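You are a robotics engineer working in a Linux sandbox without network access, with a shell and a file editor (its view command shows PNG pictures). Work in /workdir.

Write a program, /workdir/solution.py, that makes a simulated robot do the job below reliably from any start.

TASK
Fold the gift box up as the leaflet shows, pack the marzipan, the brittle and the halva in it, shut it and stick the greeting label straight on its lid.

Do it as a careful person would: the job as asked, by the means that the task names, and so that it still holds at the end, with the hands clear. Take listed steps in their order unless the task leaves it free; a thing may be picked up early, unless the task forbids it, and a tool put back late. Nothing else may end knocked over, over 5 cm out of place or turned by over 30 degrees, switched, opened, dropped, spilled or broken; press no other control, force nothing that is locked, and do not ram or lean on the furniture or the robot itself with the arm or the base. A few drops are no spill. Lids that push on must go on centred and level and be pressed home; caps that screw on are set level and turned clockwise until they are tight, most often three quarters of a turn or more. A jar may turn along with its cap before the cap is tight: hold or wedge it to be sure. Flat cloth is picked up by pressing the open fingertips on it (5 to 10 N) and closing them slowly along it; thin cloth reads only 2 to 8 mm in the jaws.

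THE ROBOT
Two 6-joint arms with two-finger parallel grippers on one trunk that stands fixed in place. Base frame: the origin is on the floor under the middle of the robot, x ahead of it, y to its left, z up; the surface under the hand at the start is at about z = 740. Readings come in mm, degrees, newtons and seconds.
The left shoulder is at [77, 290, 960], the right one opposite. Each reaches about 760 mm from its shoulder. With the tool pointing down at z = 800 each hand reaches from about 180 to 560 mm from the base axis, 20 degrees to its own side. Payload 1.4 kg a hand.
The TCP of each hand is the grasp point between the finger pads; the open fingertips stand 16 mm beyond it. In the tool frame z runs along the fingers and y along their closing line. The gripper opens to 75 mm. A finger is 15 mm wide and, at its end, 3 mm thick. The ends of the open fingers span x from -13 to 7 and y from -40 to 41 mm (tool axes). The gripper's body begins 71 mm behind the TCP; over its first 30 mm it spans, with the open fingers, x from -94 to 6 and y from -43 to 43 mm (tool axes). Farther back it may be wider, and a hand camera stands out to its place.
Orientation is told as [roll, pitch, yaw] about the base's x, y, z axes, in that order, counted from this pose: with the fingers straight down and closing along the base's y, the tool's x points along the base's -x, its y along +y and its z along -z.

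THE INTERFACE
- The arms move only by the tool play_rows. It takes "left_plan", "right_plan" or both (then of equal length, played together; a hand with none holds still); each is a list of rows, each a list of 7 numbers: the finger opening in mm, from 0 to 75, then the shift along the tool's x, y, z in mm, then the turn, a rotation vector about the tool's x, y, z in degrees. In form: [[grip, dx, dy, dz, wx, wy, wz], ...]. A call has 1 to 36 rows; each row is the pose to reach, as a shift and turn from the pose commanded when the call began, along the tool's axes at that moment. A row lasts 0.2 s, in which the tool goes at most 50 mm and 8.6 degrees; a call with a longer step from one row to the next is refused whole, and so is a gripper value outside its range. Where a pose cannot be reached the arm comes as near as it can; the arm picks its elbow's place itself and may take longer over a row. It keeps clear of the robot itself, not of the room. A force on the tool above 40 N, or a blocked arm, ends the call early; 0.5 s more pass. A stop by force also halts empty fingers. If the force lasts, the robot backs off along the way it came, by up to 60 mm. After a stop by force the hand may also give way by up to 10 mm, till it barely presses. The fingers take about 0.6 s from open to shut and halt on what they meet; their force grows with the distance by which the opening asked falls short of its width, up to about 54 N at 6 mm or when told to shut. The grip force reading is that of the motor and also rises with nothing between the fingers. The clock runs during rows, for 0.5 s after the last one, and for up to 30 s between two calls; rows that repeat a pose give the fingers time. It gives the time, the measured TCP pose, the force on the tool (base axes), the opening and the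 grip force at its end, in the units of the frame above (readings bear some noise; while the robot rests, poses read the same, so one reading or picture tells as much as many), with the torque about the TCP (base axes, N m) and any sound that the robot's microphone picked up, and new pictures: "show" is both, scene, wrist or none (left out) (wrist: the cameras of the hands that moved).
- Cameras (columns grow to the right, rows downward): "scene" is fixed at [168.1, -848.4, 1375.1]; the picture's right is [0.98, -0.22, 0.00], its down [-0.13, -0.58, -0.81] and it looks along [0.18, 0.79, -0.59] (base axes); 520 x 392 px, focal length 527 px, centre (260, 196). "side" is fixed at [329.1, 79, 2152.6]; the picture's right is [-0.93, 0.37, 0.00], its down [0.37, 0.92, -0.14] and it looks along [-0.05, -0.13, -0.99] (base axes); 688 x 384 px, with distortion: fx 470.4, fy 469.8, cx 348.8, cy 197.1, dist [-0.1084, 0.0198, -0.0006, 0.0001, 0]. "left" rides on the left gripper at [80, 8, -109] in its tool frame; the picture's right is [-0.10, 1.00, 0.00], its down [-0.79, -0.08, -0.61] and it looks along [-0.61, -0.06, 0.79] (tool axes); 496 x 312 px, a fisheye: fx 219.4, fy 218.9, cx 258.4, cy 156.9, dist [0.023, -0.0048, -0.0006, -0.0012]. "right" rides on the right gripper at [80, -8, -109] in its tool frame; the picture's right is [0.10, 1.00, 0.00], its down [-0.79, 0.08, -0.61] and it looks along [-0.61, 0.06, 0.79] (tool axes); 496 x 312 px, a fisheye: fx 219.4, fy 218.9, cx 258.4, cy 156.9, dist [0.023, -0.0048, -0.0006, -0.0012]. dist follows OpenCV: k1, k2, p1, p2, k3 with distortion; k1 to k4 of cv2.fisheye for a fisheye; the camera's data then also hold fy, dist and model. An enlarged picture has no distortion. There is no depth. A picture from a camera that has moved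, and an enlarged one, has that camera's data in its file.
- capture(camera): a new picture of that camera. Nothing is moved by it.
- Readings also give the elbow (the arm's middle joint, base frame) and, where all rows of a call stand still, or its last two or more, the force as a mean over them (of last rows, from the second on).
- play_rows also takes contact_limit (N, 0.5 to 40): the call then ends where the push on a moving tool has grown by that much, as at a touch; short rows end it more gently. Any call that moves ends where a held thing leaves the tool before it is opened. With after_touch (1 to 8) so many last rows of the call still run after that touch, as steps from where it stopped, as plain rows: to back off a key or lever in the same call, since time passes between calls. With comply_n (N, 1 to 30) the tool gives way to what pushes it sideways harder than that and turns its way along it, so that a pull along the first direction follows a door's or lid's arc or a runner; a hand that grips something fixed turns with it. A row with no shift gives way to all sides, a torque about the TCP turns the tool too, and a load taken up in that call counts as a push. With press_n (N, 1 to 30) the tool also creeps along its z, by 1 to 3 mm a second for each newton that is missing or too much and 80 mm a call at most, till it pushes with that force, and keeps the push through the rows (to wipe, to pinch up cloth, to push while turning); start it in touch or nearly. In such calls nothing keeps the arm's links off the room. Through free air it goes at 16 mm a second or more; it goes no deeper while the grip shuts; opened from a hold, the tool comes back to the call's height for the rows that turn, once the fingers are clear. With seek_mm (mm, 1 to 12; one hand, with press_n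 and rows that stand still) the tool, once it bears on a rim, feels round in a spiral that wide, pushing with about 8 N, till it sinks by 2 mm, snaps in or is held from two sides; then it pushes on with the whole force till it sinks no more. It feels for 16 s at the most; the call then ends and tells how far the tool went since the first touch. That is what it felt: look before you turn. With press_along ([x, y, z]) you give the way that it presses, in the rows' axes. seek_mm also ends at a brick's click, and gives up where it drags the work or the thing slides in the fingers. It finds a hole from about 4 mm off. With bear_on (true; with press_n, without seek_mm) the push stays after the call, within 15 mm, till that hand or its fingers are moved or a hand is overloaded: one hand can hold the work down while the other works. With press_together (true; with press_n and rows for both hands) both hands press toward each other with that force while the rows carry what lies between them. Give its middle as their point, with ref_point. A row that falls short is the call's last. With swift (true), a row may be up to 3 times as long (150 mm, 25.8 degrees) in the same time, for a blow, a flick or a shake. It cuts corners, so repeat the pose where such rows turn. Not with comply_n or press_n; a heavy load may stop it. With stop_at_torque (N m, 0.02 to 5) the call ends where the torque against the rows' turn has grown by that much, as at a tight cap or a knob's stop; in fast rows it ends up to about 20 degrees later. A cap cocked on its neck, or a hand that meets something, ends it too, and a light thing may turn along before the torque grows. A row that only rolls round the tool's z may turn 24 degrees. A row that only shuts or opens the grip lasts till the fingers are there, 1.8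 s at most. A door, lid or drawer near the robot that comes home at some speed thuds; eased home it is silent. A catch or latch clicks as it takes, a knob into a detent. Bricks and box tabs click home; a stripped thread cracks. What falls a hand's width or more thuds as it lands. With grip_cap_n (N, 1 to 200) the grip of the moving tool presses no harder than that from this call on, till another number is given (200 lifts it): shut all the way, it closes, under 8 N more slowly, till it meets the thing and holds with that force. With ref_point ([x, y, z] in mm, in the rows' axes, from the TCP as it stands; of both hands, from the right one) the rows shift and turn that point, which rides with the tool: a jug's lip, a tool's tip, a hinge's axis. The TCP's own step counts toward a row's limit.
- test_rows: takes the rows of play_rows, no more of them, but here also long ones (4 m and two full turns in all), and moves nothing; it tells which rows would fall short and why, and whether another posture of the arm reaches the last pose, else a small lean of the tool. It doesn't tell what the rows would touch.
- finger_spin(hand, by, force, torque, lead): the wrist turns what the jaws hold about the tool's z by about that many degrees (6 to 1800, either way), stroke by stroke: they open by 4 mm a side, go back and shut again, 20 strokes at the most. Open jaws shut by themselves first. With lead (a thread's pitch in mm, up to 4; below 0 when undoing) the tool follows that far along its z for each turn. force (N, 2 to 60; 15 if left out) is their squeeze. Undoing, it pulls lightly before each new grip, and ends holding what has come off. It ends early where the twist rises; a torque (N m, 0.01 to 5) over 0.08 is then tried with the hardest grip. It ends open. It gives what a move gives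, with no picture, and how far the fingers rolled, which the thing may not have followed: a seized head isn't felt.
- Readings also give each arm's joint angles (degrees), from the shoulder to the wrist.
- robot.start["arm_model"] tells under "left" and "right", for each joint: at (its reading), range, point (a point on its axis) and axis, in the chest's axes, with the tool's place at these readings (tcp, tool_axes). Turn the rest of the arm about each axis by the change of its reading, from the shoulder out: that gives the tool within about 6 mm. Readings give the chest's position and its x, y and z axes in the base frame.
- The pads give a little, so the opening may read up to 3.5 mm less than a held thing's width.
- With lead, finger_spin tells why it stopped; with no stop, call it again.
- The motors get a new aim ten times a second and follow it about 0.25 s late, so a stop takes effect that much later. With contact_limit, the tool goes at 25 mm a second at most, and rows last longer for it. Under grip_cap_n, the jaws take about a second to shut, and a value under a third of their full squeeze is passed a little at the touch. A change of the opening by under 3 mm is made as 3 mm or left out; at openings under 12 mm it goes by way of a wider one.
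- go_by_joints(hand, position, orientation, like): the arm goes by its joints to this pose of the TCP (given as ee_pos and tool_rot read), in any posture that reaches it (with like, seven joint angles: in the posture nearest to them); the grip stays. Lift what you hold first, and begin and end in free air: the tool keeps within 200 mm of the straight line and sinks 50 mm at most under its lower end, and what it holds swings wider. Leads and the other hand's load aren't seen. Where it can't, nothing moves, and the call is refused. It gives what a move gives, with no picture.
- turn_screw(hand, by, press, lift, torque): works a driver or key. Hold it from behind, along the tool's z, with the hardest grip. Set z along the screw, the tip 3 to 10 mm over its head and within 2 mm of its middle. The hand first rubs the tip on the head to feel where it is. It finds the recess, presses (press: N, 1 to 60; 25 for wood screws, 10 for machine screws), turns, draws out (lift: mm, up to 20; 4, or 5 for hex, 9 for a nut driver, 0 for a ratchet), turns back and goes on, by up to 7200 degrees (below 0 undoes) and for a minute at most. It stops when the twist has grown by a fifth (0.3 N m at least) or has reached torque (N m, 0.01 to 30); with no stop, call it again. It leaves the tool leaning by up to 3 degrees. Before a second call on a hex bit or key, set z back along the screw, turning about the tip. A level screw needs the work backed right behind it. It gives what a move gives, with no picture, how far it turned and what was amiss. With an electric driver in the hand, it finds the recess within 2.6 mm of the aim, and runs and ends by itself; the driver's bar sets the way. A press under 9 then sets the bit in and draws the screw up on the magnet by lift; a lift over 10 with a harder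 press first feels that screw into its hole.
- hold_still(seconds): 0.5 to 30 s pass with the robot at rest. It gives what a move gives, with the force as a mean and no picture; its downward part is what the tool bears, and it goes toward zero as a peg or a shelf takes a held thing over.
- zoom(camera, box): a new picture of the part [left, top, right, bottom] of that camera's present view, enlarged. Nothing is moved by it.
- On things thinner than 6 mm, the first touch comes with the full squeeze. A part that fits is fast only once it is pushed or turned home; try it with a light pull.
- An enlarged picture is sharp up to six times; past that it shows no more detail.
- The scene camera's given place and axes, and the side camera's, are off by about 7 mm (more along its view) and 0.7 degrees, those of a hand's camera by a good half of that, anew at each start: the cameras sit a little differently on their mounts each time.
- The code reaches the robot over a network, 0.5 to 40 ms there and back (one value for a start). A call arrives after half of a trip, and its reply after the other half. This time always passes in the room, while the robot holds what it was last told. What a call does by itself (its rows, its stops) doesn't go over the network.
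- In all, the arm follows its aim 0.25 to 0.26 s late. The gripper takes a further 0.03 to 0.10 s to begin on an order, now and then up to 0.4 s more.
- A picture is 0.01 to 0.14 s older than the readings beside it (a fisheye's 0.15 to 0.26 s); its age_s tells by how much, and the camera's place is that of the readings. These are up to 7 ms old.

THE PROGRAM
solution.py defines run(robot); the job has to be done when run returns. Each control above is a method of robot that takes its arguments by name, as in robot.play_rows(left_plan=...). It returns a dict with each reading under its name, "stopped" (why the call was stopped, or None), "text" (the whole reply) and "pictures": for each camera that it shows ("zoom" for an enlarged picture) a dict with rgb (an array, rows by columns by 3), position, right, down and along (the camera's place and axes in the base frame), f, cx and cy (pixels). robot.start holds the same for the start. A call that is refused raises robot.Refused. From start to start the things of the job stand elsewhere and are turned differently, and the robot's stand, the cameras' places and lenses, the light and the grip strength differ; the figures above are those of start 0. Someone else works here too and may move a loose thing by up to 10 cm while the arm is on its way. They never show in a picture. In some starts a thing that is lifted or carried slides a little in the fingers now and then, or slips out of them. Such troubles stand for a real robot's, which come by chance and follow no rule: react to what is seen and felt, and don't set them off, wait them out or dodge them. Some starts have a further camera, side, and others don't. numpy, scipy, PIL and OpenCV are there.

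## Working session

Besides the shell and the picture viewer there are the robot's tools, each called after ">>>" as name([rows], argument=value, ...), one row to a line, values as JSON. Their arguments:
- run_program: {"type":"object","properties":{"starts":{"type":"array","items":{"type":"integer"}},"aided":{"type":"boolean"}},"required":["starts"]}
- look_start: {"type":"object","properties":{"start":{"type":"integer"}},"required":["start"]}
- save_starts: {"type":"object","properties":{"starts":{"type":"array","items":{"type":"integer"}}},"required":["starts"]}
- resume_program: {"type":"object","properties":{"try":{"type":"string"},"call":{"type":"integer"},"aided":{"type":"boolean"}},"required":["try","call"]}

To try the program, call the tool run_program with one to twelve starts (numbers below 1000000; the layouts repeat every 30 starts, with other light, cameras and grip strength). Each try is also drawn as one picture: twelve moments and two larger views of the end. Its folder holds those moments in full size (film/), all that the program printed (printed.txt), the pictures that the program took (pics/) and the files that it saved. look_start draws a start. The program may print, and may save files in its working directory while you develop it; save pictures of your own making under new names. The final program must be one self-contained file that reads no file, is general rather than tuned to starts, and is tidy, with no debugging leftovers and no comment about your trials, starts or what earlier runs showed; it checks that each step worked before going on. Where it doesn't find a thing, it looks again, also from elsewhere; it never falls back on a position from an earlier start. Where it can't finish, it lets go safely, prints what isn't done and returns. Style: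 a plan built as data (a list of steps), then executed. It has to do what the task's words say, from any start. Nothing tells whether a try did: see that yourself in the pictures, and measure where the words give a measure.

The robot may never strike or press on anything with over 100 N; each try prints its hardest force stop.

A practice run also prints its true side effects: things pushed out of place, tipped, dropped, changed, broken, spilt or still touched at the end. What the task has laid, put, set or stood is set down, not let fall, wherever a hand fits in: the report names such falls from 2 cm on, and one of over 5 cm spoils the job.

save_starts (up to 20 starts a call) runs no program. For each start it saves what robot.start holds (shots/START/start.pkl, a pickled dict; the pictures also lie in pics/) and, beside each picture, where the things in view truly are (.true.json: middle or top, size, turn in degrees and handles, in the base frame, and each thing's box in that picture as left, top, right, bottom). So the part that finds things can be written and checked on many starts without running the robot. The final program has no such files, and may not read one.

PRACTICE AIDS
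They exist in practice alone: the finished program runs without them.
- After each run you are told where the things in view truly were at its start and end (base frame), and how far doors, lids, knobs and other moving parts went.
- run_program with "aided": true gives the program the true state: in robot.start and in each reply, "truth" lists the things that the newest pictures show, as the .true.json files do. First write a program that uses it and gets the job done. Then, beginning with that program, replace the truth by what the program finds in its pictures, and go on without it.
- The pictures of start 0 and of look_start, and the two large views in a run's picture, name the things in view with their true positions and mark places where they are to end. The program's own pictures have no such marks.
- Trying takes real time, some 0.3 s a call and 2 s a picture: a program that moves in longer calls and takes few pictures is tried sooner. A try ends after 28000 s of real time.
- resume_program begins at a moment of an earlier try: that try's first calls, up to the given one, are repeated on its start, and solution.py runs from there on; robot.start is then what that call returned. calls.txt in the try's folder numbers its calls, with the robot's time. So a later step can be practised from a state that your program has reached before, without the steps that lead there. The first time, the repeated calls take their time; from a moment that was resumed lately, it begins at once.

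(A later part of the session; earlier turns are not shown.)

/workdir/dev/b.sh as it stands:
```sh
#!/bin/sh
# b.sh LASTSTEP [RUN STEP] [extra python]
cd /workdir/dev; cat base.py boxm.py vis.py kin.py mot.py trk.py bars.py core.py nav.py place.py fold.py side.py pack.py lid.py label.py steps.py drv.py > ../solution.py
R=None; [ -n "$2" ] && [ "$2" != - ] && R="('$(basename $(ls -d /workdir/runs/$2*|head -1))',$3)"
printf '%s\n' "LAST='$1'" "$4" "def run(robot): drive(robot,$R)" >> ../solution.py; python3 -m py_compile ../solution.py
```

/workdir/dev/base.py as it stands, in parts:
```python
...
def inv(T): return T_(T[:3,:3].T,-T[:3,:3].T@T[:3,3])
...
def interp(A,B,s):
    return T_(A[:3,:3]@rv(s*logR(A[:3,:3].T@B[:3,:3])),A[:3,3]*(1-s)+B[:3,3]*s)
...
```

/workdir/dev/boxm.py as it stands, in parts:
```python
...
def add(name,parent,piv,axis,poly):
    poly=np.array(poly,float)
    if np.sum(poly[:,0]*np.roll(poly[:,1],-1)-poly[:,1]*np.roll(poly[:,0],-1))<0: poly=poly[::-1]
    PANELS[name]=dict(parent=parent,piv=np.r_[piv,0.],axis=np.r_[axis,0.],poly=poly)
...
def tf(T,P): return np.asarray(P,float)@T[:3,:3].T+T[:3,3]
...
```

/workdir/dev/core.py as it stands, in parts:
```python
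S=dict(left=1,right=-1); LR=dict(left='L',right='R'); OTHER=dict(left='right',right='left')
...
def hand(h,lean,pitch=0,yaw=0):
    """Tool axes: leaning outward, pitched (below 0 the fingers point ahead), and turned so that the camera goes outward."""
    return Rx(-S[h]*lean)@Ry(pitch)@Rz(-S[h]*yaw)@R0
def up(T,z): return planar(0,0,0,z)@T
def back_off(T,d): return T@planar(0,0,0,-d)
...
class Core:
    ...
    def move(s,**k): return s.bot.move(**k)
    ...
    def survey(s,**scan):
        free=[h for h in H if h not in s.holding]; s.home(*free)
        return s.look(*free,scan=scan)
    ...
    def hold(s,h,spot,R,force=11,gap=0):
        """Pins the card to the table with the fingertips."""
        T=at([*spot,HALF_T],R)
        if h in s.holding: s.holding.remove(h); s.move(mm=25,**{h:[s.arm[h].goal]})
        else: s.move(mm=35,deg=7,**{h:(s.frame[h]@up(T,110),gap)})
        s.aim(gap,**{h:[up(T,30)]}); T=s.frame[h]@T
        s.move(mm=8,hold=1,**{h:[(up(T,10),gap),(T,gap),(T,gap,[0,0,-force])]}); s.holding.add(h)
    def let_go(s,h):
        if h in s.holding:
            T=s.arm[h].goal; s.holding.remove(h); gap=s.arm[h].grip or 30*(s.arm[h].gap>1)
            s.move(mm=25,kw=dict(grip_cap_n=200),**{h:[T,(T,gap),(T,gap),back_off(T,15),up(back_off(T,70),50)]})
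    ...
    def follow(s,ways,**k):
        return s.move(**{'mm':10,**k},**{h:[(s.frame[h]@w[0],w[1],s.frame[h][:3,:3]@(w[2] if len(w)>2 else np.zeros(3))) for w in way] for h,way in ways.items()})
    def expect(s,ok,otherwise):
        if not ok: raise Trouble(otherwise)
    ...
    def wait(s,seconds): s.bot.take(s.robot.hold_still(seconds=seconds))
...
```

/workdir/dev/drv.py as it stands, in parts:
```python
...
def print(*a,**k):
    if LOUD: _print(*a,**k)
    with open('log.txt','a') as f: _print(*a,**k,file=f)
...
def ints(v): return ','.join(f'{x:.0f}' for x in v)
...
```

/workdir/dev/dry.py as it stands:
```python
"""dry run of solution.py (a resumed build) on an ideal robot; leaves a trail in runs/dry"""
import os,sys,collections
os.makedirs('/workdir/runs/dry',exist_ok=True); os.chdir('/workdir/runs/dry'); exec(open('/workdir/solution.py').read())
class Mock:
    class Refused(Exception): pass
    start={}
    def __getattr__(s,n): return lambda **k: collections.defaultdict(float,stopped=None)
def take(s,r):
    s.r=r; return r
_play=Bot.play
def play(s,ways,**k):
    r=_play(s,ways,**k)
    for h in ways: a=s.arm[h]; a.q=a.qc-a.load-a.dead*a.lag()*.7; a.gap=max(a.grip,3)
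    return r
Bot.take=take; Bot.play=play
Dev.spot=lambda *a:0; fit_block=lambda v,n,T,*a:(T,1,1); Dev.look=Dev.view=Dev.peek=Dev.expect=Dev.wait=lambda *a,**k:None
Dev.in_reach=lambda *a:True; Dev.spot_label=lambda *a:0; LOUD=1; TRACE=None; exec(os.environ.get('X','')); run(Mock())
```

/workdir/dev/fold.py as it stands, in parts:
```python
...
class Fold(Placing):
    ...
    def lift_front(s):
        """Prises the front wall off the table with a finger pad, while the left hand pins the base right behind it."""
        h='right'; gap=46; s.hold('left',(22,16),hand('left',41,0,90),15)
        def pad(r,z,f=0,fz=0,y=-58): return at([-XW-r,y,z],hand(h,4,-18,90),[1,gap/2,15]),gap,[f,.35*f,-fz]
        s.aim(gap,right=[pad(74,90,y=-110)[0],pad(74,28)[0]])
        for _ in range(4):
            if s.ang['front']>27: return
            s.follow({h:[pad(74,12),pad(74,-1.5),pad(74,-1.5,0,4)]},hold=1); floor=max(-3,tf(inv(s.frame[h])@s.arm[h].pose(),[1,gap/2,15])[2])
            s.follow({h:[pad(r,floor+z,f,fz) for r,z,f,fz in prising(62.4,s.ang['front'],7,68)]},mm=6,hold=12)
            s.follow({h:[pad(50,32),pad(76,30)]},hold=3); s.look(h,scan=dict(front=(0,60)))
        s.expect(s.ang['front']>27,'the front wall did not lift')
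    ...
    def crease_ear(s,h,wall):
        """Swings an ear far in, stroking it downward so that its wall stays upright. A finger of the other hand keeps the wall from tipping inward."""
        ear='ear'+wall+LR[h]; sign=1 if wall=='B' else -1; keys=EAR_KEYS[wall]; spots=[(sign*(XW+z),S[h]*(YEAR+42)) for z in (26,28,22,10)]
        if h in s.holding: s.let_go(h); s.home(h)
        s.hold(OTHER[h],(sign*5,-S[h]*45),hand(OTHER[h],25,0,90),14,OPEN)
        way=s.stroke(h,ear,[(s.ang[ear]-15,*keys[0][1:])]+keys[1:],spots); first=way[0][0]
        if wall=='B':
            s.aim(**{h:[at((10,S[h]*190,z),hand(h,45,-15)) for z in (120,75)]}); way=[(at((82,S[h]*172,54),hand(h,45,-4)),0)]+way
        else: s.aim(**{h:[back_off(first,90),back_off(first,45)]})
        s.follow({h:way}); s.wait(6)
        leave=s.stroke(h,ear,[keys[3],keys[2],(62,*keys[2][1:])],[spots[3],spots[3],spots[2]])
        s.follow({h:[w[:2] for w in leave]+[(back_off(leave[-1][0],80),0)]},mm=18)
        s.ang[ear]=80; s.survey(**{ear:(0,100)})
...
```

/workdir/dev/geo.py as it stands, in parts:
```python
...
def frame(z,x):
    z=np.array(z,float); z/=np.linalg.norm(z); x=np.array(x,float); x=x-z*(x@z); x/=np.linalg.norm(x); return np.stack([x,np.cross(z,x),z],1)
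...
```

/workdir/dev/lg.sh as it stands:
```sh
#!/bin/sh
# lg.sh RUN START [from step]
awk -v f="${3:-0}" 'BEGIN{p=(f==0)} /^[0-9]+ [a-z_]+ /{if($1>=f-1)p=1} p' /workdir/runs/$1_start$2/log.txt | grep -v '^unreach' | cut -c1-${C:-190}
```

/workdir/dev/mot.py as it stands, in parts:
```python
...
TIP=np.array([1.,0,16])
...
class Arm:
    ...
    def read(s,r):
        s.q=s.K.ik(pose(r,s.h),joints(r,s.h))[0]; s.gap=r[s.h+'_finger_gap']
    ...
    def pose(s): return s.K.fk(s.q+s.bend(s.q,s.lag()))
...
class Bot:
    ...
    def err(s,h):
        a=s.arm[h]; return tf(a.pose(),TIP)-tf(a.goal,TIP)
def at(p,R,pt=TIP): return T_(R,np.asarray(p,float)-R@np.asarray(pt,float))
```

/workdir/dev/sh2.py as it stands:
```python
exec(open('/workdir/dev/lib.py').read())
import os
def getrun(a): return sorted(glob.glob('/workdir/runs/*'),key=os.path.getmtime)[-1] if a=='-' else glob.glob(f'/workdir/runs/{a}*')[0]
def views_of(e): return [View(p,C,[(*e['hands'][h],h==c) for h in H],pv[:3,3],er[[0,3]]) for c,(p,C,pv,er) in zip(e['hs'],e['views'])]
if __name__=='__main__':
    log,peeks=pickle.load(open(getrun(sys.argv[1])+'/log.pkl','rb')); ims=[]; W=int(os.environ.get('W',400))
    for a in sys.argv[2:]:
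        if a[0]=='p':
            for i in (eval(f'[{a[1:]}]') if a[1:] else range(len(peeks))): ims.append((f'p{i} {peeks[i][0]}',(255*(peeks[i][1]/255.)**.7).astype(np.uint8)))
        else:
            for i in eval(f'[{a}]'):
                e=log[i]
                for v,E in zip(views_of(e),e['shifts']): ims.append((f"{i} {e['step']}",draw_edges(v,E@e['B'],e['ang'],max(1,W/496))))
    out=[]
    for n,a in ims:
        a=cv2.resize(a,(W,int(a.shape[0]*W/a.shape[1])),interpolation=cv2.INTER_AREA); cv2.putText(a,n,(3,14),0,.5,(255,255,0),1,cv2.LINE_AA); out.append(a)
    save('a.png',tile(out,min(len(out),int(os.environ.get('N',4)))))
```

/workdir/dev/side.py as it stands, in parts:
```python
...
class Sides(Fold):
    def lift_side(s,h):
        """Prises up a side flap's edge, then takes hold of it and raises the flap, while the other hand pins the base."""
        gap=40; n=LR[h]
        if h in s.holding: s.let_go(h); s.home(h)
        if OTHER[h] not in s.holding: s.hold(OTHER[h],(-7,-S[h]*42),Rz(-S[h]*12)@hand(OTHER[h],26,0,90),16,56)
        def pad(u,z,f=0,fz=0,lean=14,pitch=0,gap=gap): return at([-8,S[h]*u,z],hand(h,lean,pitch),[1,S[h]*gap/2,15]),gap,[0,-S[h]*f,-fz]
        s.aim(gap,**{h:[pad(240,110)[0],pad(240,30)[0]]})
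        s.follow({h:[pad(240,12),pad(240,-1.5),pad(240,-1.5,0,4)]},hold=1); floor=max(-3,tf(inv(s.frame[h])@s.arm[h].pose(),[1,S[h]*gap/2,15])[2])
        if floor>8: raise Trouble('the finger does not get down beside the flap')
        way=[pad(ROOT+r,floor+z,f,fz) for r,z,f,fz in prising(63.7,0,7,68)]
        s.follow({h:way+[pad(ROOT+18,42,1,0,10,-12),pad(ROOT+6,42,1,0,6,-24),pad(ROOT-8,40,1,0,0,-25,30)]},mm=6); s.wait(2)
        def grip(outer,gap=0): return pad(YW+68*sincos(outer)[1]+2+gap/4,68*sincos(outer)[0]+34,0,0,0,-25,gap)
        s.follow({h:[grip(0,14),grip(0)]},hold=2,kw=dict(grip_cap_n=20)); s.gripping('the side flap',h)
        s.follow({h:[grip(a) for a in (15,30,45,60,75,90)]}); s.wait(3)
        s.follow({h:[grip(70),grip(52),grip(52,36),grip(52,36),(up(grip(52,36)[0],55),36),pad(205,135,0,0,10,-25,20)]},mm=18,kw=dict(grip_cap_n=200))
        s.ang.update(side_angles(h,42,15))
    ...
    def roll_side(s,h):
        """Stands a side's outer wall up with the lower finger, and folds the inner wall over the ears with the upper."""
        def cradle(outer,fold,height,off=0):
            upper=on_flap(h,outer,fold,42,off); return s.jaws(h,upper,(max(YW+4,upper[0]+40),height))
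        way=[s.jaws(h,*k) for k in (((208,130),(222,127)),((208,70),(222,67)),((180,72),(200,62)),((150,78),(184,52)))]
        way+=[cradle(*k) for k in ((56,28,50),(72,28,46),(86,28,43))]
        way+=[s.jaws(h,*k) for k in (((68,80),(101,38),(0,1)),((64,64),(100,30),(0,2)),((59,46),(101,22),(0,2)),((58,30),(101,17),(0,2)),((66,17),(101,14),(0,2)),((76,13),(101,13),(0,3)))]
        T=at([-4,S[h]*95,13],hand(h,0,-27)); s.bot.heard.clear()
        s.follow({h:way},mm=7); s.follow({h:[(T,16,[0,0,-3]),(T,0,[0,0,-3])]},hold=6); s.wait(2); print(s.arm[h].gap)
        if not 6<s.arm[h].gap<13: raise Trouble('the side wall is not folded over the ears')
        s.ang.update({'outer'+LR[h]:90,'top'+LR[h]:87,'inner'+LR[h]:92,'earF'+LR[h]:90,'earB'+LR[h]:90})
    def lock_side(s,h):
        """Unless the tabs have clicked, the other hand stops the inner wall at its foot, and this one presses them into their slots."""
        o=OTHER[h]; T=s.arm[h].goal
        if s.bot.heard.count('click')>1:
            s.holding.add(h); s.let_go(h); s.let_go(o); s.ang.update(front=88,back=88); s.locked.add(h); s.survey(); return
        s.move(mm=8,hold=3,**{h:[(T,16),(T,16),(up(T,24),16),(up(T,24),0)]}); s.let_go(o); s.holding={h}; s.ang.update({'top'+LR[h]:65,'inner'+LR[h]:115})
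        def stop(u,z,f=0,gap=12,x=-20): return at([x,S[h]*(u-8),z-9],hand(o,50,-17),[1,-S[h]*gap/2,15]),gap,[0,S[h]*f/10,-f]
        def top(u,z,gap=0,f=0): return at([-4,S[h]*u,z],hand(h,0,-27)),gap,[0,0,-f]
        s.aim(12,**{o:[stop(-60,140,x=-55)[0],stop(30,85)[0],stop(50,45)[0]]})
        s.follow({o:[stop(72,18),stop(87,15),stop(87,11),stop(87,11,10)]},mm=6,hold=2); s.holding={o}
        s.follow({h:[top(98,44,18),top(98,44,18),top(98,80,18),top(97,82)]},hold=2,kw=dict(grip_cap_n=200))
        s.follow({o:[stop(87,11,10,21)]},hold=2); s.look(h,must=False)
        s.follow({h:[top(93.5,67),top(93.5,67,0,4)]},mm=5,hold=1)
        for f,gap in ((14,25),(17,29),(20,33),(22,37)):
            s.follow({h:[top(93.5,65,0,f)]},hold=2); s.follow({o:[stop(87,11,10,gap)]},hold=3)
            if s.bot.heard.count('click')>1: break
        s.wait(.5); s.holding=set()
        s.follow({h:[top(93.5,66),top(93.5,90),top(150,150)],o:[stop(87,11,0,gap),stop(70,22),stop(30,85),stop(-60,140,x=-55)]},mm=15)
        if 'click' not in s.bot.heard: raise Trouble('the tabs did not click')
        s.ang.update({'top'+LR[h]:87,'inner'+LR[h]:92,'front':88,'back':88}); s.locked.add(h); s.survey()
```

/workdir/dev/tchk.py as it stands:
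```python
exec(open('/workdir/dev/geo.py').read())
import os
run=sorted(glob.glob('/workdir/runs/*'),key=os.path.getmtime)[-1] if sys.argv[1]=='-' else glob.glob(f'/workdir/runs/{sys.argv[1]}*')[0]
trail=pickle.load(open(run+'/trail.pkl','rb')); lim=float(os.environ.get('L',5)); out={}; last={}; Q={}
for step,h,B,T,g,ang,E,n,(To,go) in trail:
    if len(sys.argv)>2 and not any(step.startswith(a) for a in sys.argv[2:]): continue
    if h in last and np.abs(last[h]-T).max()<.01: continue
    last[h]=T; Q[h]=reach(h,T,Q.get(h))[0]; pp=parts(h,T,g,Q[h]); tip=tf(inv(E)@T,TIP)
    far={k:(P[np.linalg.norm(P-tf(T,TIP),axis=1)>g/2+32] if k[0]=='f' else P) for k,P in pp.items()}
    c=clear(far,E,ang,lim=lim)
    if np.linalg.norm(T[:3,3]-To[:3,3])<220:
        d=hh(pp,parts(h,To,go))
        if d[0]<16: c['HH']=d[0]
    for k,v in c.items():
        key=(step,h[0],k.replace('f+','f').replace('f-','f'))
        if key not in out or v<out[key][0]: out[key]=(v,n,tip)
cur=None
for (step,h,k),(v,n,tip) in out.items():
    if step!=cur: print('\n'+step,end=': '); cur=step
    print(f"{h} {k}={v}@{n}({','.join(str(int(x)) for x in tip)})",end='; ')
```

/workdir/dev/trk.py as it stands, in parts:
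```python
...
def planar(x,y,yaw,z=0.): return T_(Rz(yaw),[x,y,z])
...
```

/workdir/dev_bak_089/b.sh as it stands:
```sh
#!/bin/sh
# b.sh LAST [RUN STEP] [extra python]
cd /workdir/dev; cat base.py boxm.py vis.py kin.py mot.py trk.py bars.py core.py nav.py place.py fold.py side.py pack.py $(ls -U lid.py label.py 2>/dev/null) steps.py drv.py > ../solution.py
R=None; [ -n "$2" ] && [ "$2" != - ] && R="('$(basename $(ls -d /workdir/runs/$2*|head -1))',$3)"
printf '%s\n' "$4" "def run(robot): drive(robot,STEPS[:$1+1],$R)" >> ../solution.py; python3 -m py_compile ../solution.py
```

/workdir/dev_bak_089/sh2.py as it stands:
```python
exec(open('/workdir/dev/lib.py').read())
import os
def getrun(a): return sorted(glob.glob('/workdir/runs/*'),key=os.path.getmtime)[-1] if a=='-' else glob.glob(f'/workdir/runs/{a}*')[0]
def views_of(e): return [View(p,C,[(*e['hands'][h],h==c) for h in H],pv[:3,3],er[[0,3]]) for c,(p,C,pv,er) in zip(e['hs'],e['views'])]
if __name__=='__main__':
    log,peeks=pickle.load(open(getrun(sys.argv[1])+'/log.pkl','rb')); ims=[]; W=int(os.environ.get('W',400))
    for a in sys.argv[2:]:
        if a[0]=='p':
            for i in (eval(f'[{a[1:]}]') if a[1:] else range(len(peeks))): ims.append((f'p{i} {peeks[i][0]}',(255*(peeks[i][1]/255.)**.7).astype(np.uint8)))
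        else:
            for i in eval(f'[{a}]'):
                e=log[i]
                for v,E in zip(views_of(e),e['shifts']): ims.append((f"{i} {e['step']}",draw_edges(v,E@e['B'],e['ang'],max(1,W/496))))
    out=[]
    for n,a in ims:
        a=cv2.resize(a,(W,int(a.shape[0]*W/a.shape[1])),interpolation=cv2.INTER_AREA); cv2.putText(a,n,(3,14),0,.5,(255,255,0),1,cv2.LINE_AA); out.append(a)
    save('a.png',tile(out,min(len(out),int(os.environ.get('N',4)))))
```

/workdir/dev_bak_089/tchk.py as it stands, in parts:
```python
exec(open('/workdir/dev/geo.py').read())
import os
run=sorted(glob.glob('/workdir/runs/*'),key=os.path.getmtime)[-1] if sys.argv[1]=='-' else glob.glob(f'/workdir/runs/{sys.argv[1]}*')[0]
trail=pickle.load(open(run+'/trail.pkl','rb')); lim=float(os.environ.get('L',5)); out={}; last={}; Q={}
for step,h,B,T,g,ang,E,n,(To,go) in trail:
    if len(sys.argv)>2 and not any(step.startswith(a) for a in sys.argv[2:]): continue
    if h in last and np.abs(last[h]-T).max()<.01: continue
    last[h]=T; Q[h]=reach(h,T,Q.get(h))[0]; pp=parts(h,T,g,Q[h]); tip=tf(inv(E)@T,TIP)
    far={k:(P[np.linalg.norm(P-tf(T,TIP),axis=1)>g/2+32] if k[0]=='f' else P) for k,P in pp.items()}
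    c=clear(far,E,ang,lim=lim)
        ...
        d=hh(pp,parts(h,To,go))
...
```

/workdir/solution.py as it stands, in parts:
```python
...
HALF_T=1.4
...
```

View /workdir/v/a.png

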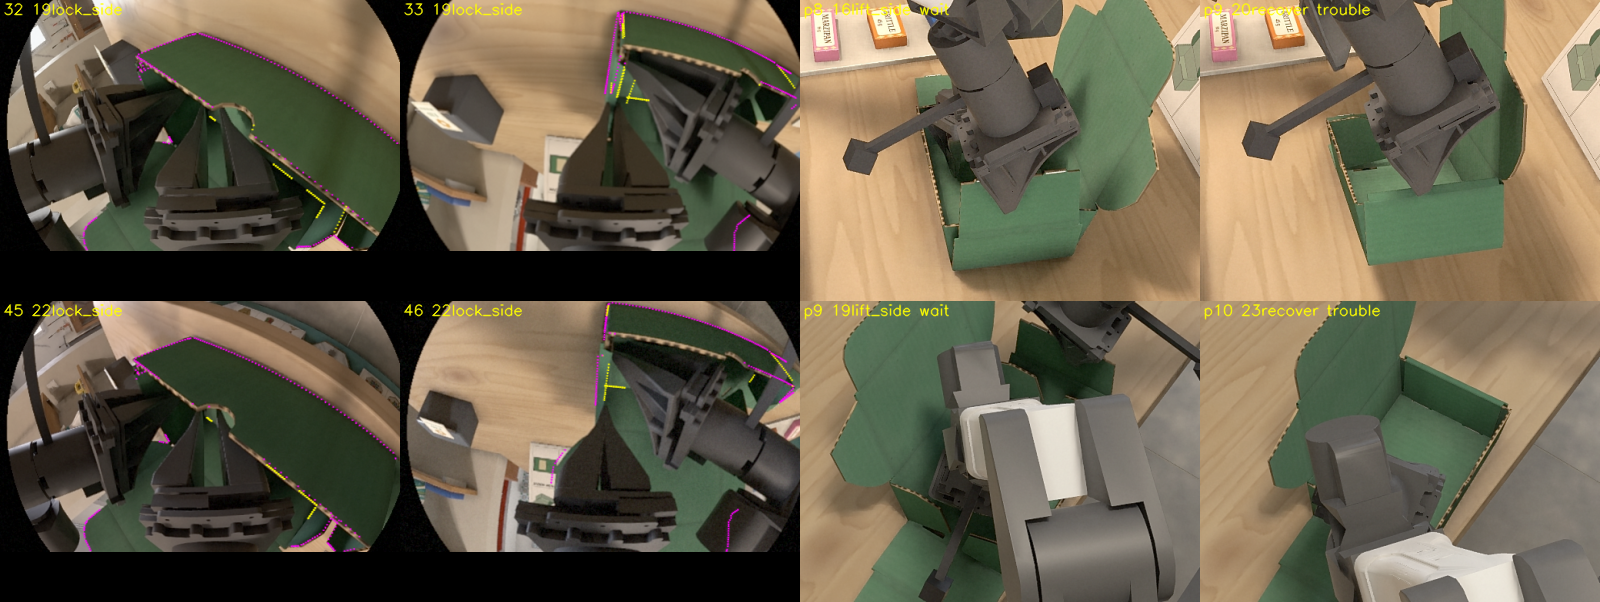

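```bash
cd /workdir/dev; python3 - <<'E'
d=open('side.py').read()
a=d.index("    def lock_side")
d=d[:a]+'''    def lock_side(s,h):
        """Turns the hand so that one finger keeps the inner wall over its slots while the other presses on its top, till the tabs click."""
        def straddle(turn,gap,z,out=1.5,down=0):
            R=hand(h,np.interp(turn,(0,83),(0,-3)),np.interp(turn,(0,83),(-27,-36)),turn)
            return at([-8,S[h]*90.8,z],R,[6,-S[h]*gap/2,15]),gap,[0,S[h]*out,-down]
        s.frame[h]=s.frame[h]@planar(0,s.frame[h][:3,1]@s.bot.err(h),0)
        s.follow({h:[straddle(0,12,13,0),straddle(0,40,25),straddle(0,60,40)]+[straddle(a,60,42,2) for a in (20,40,60,83)]+[straddle(83,60,32,3)]},hold=1)
        for out,down in ((3,8),(3,15),(5,15),(2,20),(6,24)):
            if 'click' in s.bot.heard: break
            s.follow({h:[straddle(83,60,31,out,down)]},hold=3); print('   press',out,down,ints(s.frame[h][:3,:3].T@s.bot.err(h)))
        s.wait(.5); clicked='click' in s.bot.heard; T=planar(0,-S[h]*8,0)@straddle(83,60,40)[0]
        s.follow({h:[straddle(83,60,34,0),(T,60),(up(back_off(T,50),50),60)]},mm=15); s.let_go(OTHER[h]); s.expect(clicked,'the tabs did not click')
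        s.ang.update({'top'+LR[h]:85,'inner'+LR[h]:95,'front':88,'back':88}); s.locked.add(h); s.survey()
'''
open('side.py','w').write(d)
E
./b.sh lock_side 091_start26 18; python3 dry.py; L=8 python3 tchk.py dry
```

```text
   press 3 8 2,1,-0
   press 3 15 0,1,2
   press 5 15 -2,0,-3
   press 2 20 -1,1,2
   press 6 24 2,-1,-0
19 lock_side right @ 219 385,20,-2,0 FRONT=88 BACK=88 EARFL=94 EARBL=88 OUTERR=90 TOPR=85 INNERR=95 EARFR=90 EARBR=90 
END 19lock_side 219 []

19lock_side: r f/lid=-1@210(9,-113,51); r f/outerR=3@210(-3,-96,14); r f/topR=-1@210(-3,-103,20); r f/innerR=-1@210(-3,-96,14); r f/earFR=3@210(-3,-96,14); r f/earBR=7@210(-3,-96,14); r f/wingR=-1@210(2,-118,45); r rail/wingR=1@210(9,-113,51); r rail/lid=1@210(10,-111,52); r rail/tuck=7@210(12,-110,53); r f/front=7@211(17,-88,48); l f/earFL=5@217(20,97,20); l f/earBL=-1@217(20,97,20); l f/wingL=1@217(20,97,20); l f/lid=3@217(20,97,20); 
```

```bash
cd /workdir/dev; python3 - <<'E'
d=open('side.py').read()
d=d.replace("""            R=hand(h,np.interp(turn,(0,83),(0,-3)),np.interp(turn,(0,83),(-27,-36)),turn)
            return at([-8,S[h]*90.8,z],R,""","""            lean,pitch,x=(np.interp(turn,(0,15,55,83),k) for k in ((0,0,-2,-3),(-30,-40,-41,-36),(-10,-14,-14,-4)))
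            return at([x,S[h]*90.8,z],hand(h,lean,pitch,turn),""")
d=d.replace("[straddle(0,12,13,0),straddle(0,40,25),straddle(0,60,40)]+[straddle(a,60,42,2) for a in (20,40,60,83)]","[straddle(0,12,13,0),straddle(0,30,25),straddle(15,50,40)]+[straddle(a,60,42,2) for a in (35,55,70,83)]")
open('side.py','w').write(d)
E
./b.sh lock_side 091_start26 18 >/dev/null; python3 dry.py >/dev/null; L=9 python3 tchk.py dry;  ./b.sh lock_side 091_start26 18 "TSTEP='19'; TRACE=(2,'outerR','topR','innerR','back'); TPEEK=dict(cam='scene',size=110,at=(0,-60,50))"
```

```text
19lock_side: r f/outerR=3@210(-5,-96,14); r f/topR=-1@210(-5,-101,20); r f/innerR=-1@210(-5,-96,14); r f/earFR=3@210(-5,-96,14); l f/lid=3@217(20,97,20); l f/earFL=5@217(20,97,20); l f/earBL=-1@217(20,97,20); l f/wingL=1@217(20,97,20); 
```

>>> resume_program(try="091_start26", call=210, aided=true)

```text
start 26: the program ran to its end; ended at 471 s after 57 calls; force stops 1, the hardest at 40 N; side effects: eid box right roll is still touched; eid box right inner is still touched; picture: runs/092_start26/film.png
truly, at the start (base frame, mm): gift box middle [288.0, 24.0, 741.0], turned -116.0 degrees; marzipan middle [234.0, 349.0, 757.0], turned -92.0 degrees; gift box inside top [292.0, 22.0, 743.0], turned -116.0 degrees; brittle middle [316.0, 351.0, 756.0], turned -88.0 degrees; halva middle [398.0, 353.0, 757.0], turned -84.0 degrees; greeting label middle [424.0, -353.0, 815.0], turned -89.0 degrees; sweets board middle [316.0, 351.0, 744.0], turned -88.0 degrees; gift box front wall middle [205.0, 64.0, 741.0], turned to 0.0 degrees (shut 90.0, open 0.0); gift box back wall middle [372.0, -18.0, 741.0], turned to -0.0 degrees (shut 90.0, open 0.0); gift box right outer wall middle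 [231.0, -93.0, 741.0], turned to 0.0 degrees (shut 90.0, open 0.0); gift box left front ear middle [260.0, 174.0, 741.0], turned to -0.0 degrees (shut 90.0, open 0.0); gift box left inner wall middle [376.0, 202.0, 741.0], turned to 0.0 degrees (shut 90.0, open 0.0); gift box left wall top middle [361.0, 171.0, 741.0], turned to 0.0 degrees (shut 90.0, open 0.0); gift box right front ear middle [152.0, -46.0, 741.0], turned to -0.0 degrees (shut 90.0, open 0.0); gift box right back ear middle [316.0, -127.0, 741.0], turned to 0.0 degrees (shut 90.0, open 0.0); gift box right wall top middle [215.0, -124.0, 741.0], turned to 0.0 degrees (shut 90.0, open 0.0)
truly, at the end (base frame, mm): gift box middle [395.0, 11.0, 741.0], turned -85.0 degrees; marzipan middle [234.0, 349.0, 757.0], turned -92.0 degrees; gift box inside top [399.0, 12.0, 743.0], turned -85.0 degrees; brittle middle [316.0, 351.0, 756.0], turned -88.0 degrees; halva middle [398.0, 353.0, 757.0], turned -84.0 degrees; greeting label middle [424.0, -353.0, 815.0], turned -89.0 degrees; gift box right wall top middle [404.0, -84.0, 806.0], turned to 65.8 degrees (shut 90.0, open 0.0); gift box right inner wall middle [403.0, -74.0, 777.0], turned to 101.3 degrees (shut 90.0, open 0.0); gift box right outer wall middle [404.0, -87.0, 773.0], turned to 89.2 degrees (shut 90.0, open 0.0); gift box right front ear middle [365.0, -87.0, 775.0], turned to 89.4 degrees (shut 90.0, open 0.0); gift box right back ear middle [442.0, -80.0, 775.0], turned to 89.4 degrees (shut 90.0, open 0.0); gift box left front ear middle [348.0, 105.0, 775.0], turned to 83.9 degrees (shut 90.0, open 0.0); gift box left back ear middle [424.0, 112.0, 775.0], turned to 84.0 degrees (shut 90.0, open 0.0); gift box left lid wing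 middle [464.0, 128.0, 864.0], turned to -1.2 degrees (shut 90.0, open 0.0); gift box left outer wall middle [383.0, 141.0, 742.0], turned to 0.2 degrees (shut 90.0, open 0.0); gift box front wall middle [330.0, 5.0, 772.0], turned to 82.3 degrees (shut 90.0, open 0.0)
truly, parts that move: gift box front wall turns from 90 (shut) to 0 (open) degrees: 0 at the start, 0 to 139 on the way, 82.3 at the end; gift box back wall turns from 90 (shut) to 0 (open) degrees: -0 at the start, -0 to 139.3 on the way, 91 at the end; gift box right outer wall turns from 90 (shut) to 0 (open) degrees: 0 at the start, 0 to 90.2 on the way, 89.2 at the end; gift box left front ear turns from 90 (shut) to 0 (open) degrees: -0 at the start, -8.6 to 153.7 on the way, 83.9 at the end; gift box left inner wall turns from 90 (shut) to 0 (open) degrees: 0 at the start, 0 to 0.2 on the way, 0.1 at the end; gift box left wall top turns from 90 (shut) to 0 (open) degrees: 0 at the start, 0 to 2.2 on the way, 0.5 at the end; gift box right front ear turns from 90 (shut) to 0 (open) degrees: -0 at the start, -8.6 to 145 on the way, 89.4 at the end; gift box right back ear turns from 90 (shut) to 0 (open) degrees: 0 at the start, 0 to 146.7 on the way, 89.4 at the end
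GIVEUP 20recover 264 row 1 (row 1: the arm would meet the other arm; short by 37.0 mm and 3.0 degrees) ['19lock_side@251']
```

```bash
cd /workdir; dev/lg.sh 092 26; W=320 N=5 python3 dev/sh2.py 092 p
```

```text
    0 387,18,0,0  innerR=110 outerR=90 topR=63 -8,-103,24 e-3,3,-2
    2 395,12,5,0  innerR=96 outerR=88 topR=56 5,-111,56 e3,2,1
   HITCH row 9 (row 9: the arm would meet the other arm; short by 5.0 mm and 6.0 degrees) 383,-67,814
    4 395,12,5,0  innerR=97 outerR=88 topR=56 15,-99,64 e-1,-3,4
   HITCH row 1 (row 1: the arm would meet the other arm; short by 6.0 mm and 8.0 degrees) 385,-65,814
   HITCH row 1 (row 1: the arm would meet the other arm; short by 4.0 mm and 6.0 degrees) 387,-63,814
   HITCH row 1 (row 1: the arm would meet the other arm; short by 5.0 mm and 8.0 degrees) 389,-60,814
   HITCH row 1 (row 1: the arm would meet the other arm; short by 4.0 mm and 6.0 degrees) 389,-61,804
    6 395,12,5,0  innerR=97 outerR=88 topR=57 14,-99,63 e-7,-11,14
   HITCH row 1 (row 1: the arm would meet the other arm; short by 8.0 mm and 6.0 degrees) 389,-61,803
   press 3 8 -7,-11,15
   press 3 15 -4,-5,-2
   press 5 15 -5,-7,-2
   press 2 20 -6,-6,-4
   press 6 24 -8,-9,-9
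   HITCH row 7 (row 7: the arm would meet the other arm; short by 14.0 mm and 2.0 degrees) 389,-60,805
   HITCH row 1 (row 1: the arm would meet the other arm; short by 42.0 mm and 7.0 degrees) 389,-52,811
    0 395,12,5,0  innerR=103 outerR=89 topR=64 21,-93,50 e-1,-12,-7
   HITCH row 1 (row 1: the arm would meet the other arm; short by 33.0 mm and 4.0 degrees) 385,-52,824
   HITCH row 1 (row 1: the arm would meet the other arm; short by 38.0 mm and 4.0 degrees) 381,-51,837
   HITCH row 1 (row 1: the arm would meet the other arm; short by 42.0 mm and 5.0 degrees) 376,-51,850
   HITCH row 1 (row 1: the arm would meet the other arm; short by 47.0 mm and 5.0 degrees) 372,-50,863
   HITCH row 1 (row 1: the arm would meet the other arm; short by 36.0 mm and 3.0 degrees) 368,-50,876
   HITCH row 1 (row 1: the arm would meet the other arm; short by 41.0 mm and 3.0 degrees) 363,-49,889
roll the right side over the ears: row 1 (row 1: the arm would meet the other arm; short by 41.0 mm and 3.0 degrees)
   HITCH row 4 (row 4: the arm would meet the other arm; short by 4.0 mm and 0.0 degrees) 370,115,783
   HITCH row 3 (row 3: the arm would meet the other arm; short by 13.0 mm and 0.0 degrees) 354,116,835
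   HITCH row 1 (row 1: the arm would meet the other arm; short by 30.0 mm and 0.0 degrees) 349,116,852
   HITCH row 1 (row 1: the arm would meet the other arm; short by 34.0 mm and 0.0 degrees) 344,116,870
   HITCH row 1 (row 1: the arm would meet the other arm; short by 19.0 mm and 5.0 degrees) 388,-64,804
   HITCH row 1 (row 1: the arm would meet the other arm; short by 35.0 mm and 8.0 degrees) 379,-63,816
   HITCH row 1 (row 1: the arm would meet the other arm; short by 25.0 mm and 4.0 degrees) 374,-63,833
   HITCH row 1 (row 1: the arm would meet the other arm; short by 38.0 mm and 5.0 degrees) 369,-62,850
   HITCH row 1 (row 1: the arm would meet the other arm; short by 46.0 mm and 5.0 degrees) 363,-62,867
   HITCH row 1 (row 1: the arm would meet the other arm; short by 37.0 mm and 3.0 degrees) 358,-61,885
GIVEUP 20recover row 1 (row 1: the arm would meet the other arm; short by 37.0 mm and 3.0 degrees)
```

View /workdir/v/a.png

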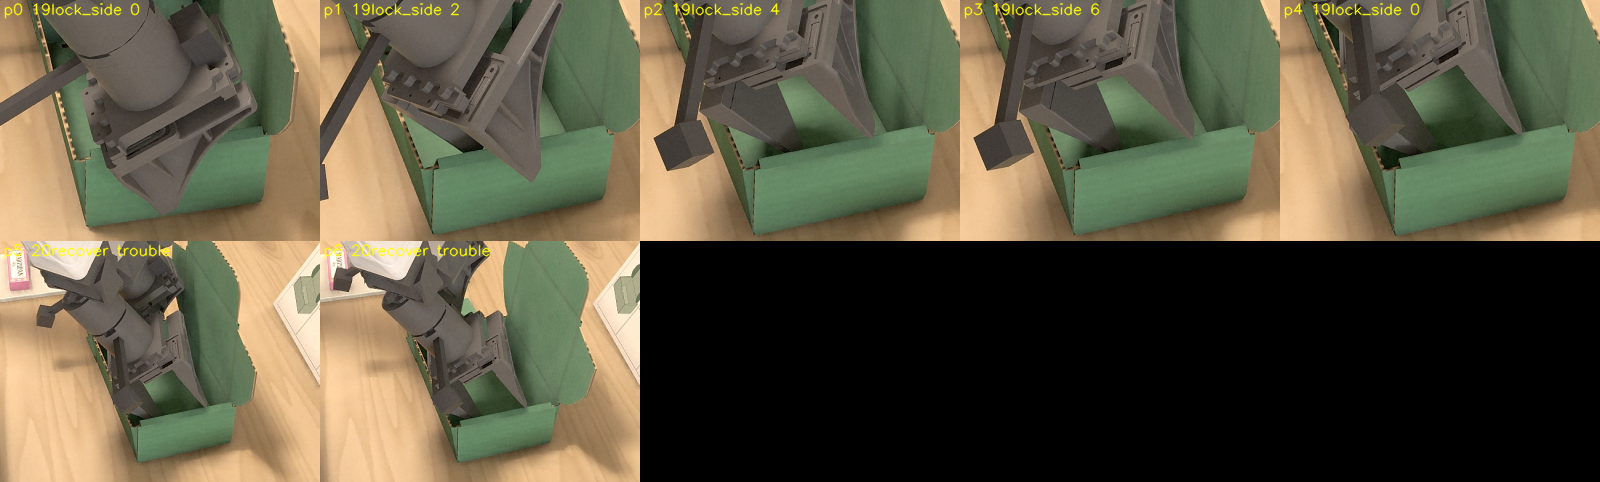

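```bash
cd /workdir/dev; python3 - <<'E'
d=open('side.py').read()
d=d.replace("""        s.frame[h]=s.frame[h]@planar(0,s.frame[h][:3,1]@s.bot.err(h),0)
        s.follow({h:[straddle(0,12,13,0),straddle(0,30,25),straddle(15,50,40)]+[straddle(a,60,42,2) for a in (35,55,70,83)]+[straddle(83,60,32,3)]},hold=1)""","""        o=OTHER[h]; s.holding.add(h); s.let_go(o); s.hold(o,(-10,S[o]*135),hand(o,32,-20),18)
        s.frame[h]=s.frame[h]@planar(0,tf(inv(s.frame[h])@s.arm[h].pose(),TIP)[1]-S[h]*95.3,0); s.holding={o}
        s.follow({h:[straddle(0,12,13,0),straddle(0,12,13,0),straddle(0,30,20),straddle(15,50,24),straddle(35,60,28,2),straddle(55,60,36,2.5),straddle(70,60,39,3),straddle(83,60,39,3),straddle(83,60,32,3)]},hold=1,kw=dict(grip_cap_n=200))""")
open('side.py','w').write(d)
E
./b.sh lock_side 091_start26 18 "MAXT=0;TSTEP='19'; TRACE=(2,'outerR','topR','innerR','back'); TPEEK=dict(cam='scene',size=110,at=(0,-60,50))"
```

```text
(no output)
```

>>> resume_program(try="091_start26", call=210, aided=true)

```text
start 26: the program ran to its end; ended at 462 s after 38 calls; force stops 0; side effects: eid box right roll is still touched; eid box right inner is still touched; eid box left side is still touched; eid box front is still touched; picture: runs/093_start26/film.png
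truly, at the start (base frame, mm): gift box middle [288.0, 24.0, 741.0], turned -116.0 degrees; marzipan middle [234.0, 349.0, 757.0], turned -92.0 degrees; gift box inside top [292.0, 22.0, 743.0], turned -116.0 degrees; brittle middle [316.0, 351.0, 756.0], turned -88.0 degrees; halva middle [398.0, 353.0, 757.0], turned -84.0 degrees; greeting label middle [424.0, -353.0, 815.0], turned -89.0 degrees; sweets board middle [316.0, 351.0, 744.0], turned -88.0 degrees; gift box front wall middle [205.0, 64.0, 741.0], turned to 0.0 degrees (shut 90.0, open 0.0); gift box back wall middle [372.0, -18.0, 741.0], turned to -0.0 degrees (shut 90.0, open 0.0); gift box right outer wall middle [231.0, -93.0, 741.0], turned to 0.0 degrees (shut 90.0, open 0.0); gift box left front ear middle [260.0, 174.0, 741.0], turned to -0.0 degrees (shut 90.0, open 0.0); gift box left inner wall middle [376.0, 202.0, 741.0], turned to 0.0 degrees (shut 90.0, open 0.0); gift box left wall top middle [361.0, 171.0, 741.0], turned to 0.0 degrees (shut 90.0, open 0.0); gift box right front ear middle [152.0, -46.0, 741.0], turned to -0.0 degrees (shut 90.0, open 0.0); gift box right back ear middle [316.0, -127.0, 741.0], turned to 0.0 degrees (shut 90.0, open 0.0); gift box right wall top middle [215.0, -124.0, 741.0], turned to 0.0 degrees (shut 90.0, open 0.0)
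truly, at the end (base frame, mm): gift box middle [394.0, 14.0, 741.0], turned -88.0 degrees; marzipan middle [234.0, 349.0, 757.0], turned -92.0 degrees; gift box inside top [398.0, 14.0, 743.0], turned -88.0 degrees; brittle middle [316.0, 351.0, 756.0], turned -88.0 degrees; halva middle [398.0, 353.0, 757.0], turned -84.0 degrees; greeting label middle [424.0, -353.0, 815.0], turned -89.0 degrees; gift box right wall top middle [397.0, -81.0, 805.0], turned to 80.3 degrees (shut 90.0, open 0.0); gift box right inner wall middle [397.0, -78.0, 775.0], turned to 100.0 degrees (shut 90.0, open 0.0); gift box left outer wall middle [389.0, 144.0, 741.0], turned to -0.0 degrees (shut 90.0, open 0.0); gift box right outer wall middle [397.0, -84.0, 773.0], turned to 89.7 degrees (shut 90.0, open 0.0); gift box left wall top middle [388.0, 179.0, 742.0], turned to 0.7 degrees (shut 90.0, open 0.0); gift box right back ear middle [433.0, -79.0, 773.0], turned to 89.5 degrees (shut 90.0, open 0.0); gift box right front ear middle [361.0, -82.0, 773.0], turned to 89.5 degrees (shut 90.0, open 0.0); gift box left front ear middle [355.0, 108.0, 773.0], turned to 90.1 degrees (shut 90.0, open 0.0); gift box left inner wall middle [387.0, 213.0, 742.0], turned to 0.1 degrees (shut 90.0, open 0.0); gift box left back ear middle [426.0, 112.0, 773.0], turned to 86.8 degrees (shut 90.0, open 0.0)
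truly, parts that move: gift box front wall turns from 90 (shut) to 0 (open) degrees: 0 at the start, 0 to 83 on the way, 82.9 at the end; gift box back wall turns from 90 (shut) to 0 (open) degrees: -0 at the start, -0 to 91.2 on the way, 90.7 at the end; gift box right outer wall turns from 90 (shut) to 0 (open) degrees: 0 at the start, 0 to 90.3 on the way, 89.7 at the end; gift box left front ear turns from 90 (shut) to 0 (open) degrees: -0 at the start, -0 to 90.2 on the way, 90.1 at the end; gift box left inner wall turns from 90 (shut) to 0 (open) degrees: 0 at the start, 0 to 0.1 on the way, 0.1 at the end; gift box left wall top turns from 90 (shut) to 0 (open) degrees: 0 at the start, 0 to 0.7 on the way, 0.7 at the end; gift box right front ear turns from 90 (shut) to 0 (open) degrees: -0 at the start, -0 to 89.9 on the way, 89.5 at the end; gift box right back ear turns from 90 (shut) to 0 (open) degrees: 0 at the start, 0 to 89.5 on the way, 89.5 at the end
END 20recover 248 ['19lock_side@245']
```

```bash
cd /workdir; dev/lg.sh 093 26; W=320 N=5 python3 dev/sh2.py 093 p
```

```text
  look#0 l 391 0.81 d-10,3,2 innerR=92(113) topR=87(67)
    0 385,16,-2,0  back=91 innerR=111 outerR=90 topR=66 -6,-94,13 e-0,3,-1
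    2 385,16,-2,2  innerR=116 outerR=90 topR=64 -7,-114,27 e-2,-0,-3
    4 385,16,-2,2  innerR=117 outerR=90 topR=62 8,-104,52 e0,-0,-2
    6 394,15,2,2  back=91 innerR=118 outerR=90 topR=62 26,-90,59 e5,-2,3
    8 394,15,2,0  innerR=117 outerR=90 topR=62 25,-92,51 e4,-3,2
   press 3 8 2,-3,-1
   press 3 15 1,-4,-3
   press 5 15 1,-4,-3
   press 2 20 -0,-2,-4
   HEARD 245 'click, click'
   HITCH stopped in row 5 (right hand): the arm was blocked (hand on something outside); the commanded pose is now the  389,-64,803
roll the right side over the ears: stopped in row 5 (right hand): the arm was blocked (hand on something outside); the commanded pose is now the measured one
```

View /workdir/v/a.png

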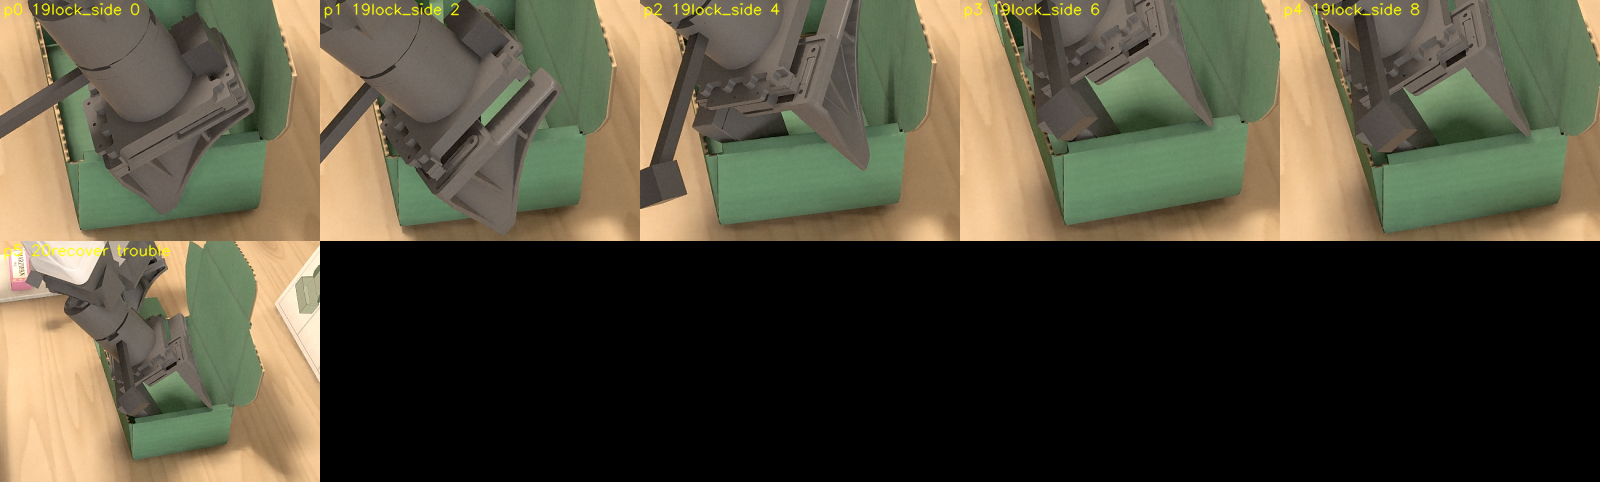

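```bash
cd /workdir/dev; python3 - <<'E'
d=open('side.py').read()
a=d.index("    def lock_side")
d=d[:a]+'''    def lock_side(s,h):
        """Turns the hand so that one finger keeps the inner wall over its slots while the other presses on its top, till the tabs click."""
        def straddle(turn,gap,z,out=0,down=0):
            lean,pitch,x=(np.interp(turn,(0,15,55,83),k) for k in ((0,0,-2,-3),(-32,-40,-40,-30),(-14,-16,-18,-12)))
            return at([x,S[h]*90.8,z],hand(h,lean,pitch,turn),[6,-S[h]*gap/2,15]),gap,[0,S[h]*out,-down]
        o=OTHER[h]; low=s.arm[h].goal; high=s.frame[h]@at([-9,S[h]*95.3,42],hand(h,0,-32))
        s.move(mm=8,hold=3,**{h:[(low,14),(low,14),(high,14),(high,0)]}); s.move(**{h:(high,0,[0,0,-4])}); s.holding.add(h); s.let_go(o)
        s.hold(o,(-30,S[o]*96,65.5) if o in s.locked else (-10,S[o]*135,HALF_T),hand(o,30,-20),16)
        s.frame[h]=s.frame[h]@planar(0,tf(inv(s.frame[h])@s.arm[h].pose(),TIP)[1]-S[h]*95.3,0); s.holding={o}
        s.follow({h:[straddle(0,11,42),straddle(0,11,42),straddle(0,30,42,2),straddle(15,50,42,3)]+[straddle(a,66,42,3) for a in (35,55,70,83)]+[straddle(83,66,34,3)]},hold=1)
        for out,down in ((3,9),(3,14),(5,14),(3,18),(5,21)):
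            if 'click' in s.bot.heard: break
            s.follow({h:[straddle(83,66,33,out,down)]},hold=3); print('   press',out,down,ints(s.frame[h][:3,:3].T@s.bot.err(h)))
        s.wait(.5); s.expect('click' in s.bot.heard,'the tabs did not click'); T=planar(0,-S[h]*8,0)@straddle(83,66,40)[0]
        s.locked.add(h); s.ang.update({'top'+LR[h]:85,'inner'+LR[h]:95,'front':88,'back':88})
        s.follow({h:[straddle(83,66,35),(T,66),(up(back_off(T,50),50),66)]},mm=15); s.let_go(o); s.survey()
'''
d=d.replace("(-7,-S[h]*42)","(-7,-S[h]*42,HALF_T)")
d=d.replace("""s.ang.update({'outer'+LR[h]:90,'top'+LR[h]:87,'inner'+LR[h]:92,""","""s.ang.update({'outer'+LR[h]:90,'top'+LR[h]:67,'inner'+LR[h]:113,""")
open('side.py','w').write(d)
c=open('core.py').read(); c=c.replace("T=at([*spot,HALF_T],R)\n        if h in s.holding","T=at(spot,R)\n        if h in s.holding"); open('core.py','w').write(c)
f=open('fold.py').read(); f=f.replace("(22,16),hand","(22,16,HALF_T),hand").replace("(sign*5,-S[h]*45),","(sign*5,-S[h]*45,HALF_T),"); open('fold.py','w').write(f)
E
./b.sh lock_side 091_start26 18 "MAXT=0;TSTEP='19'; TRACE=(3,'outerR','topR','innerR','back')"; cp ../solution.py /tmp/s26.py
```

```text
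(no output)
```

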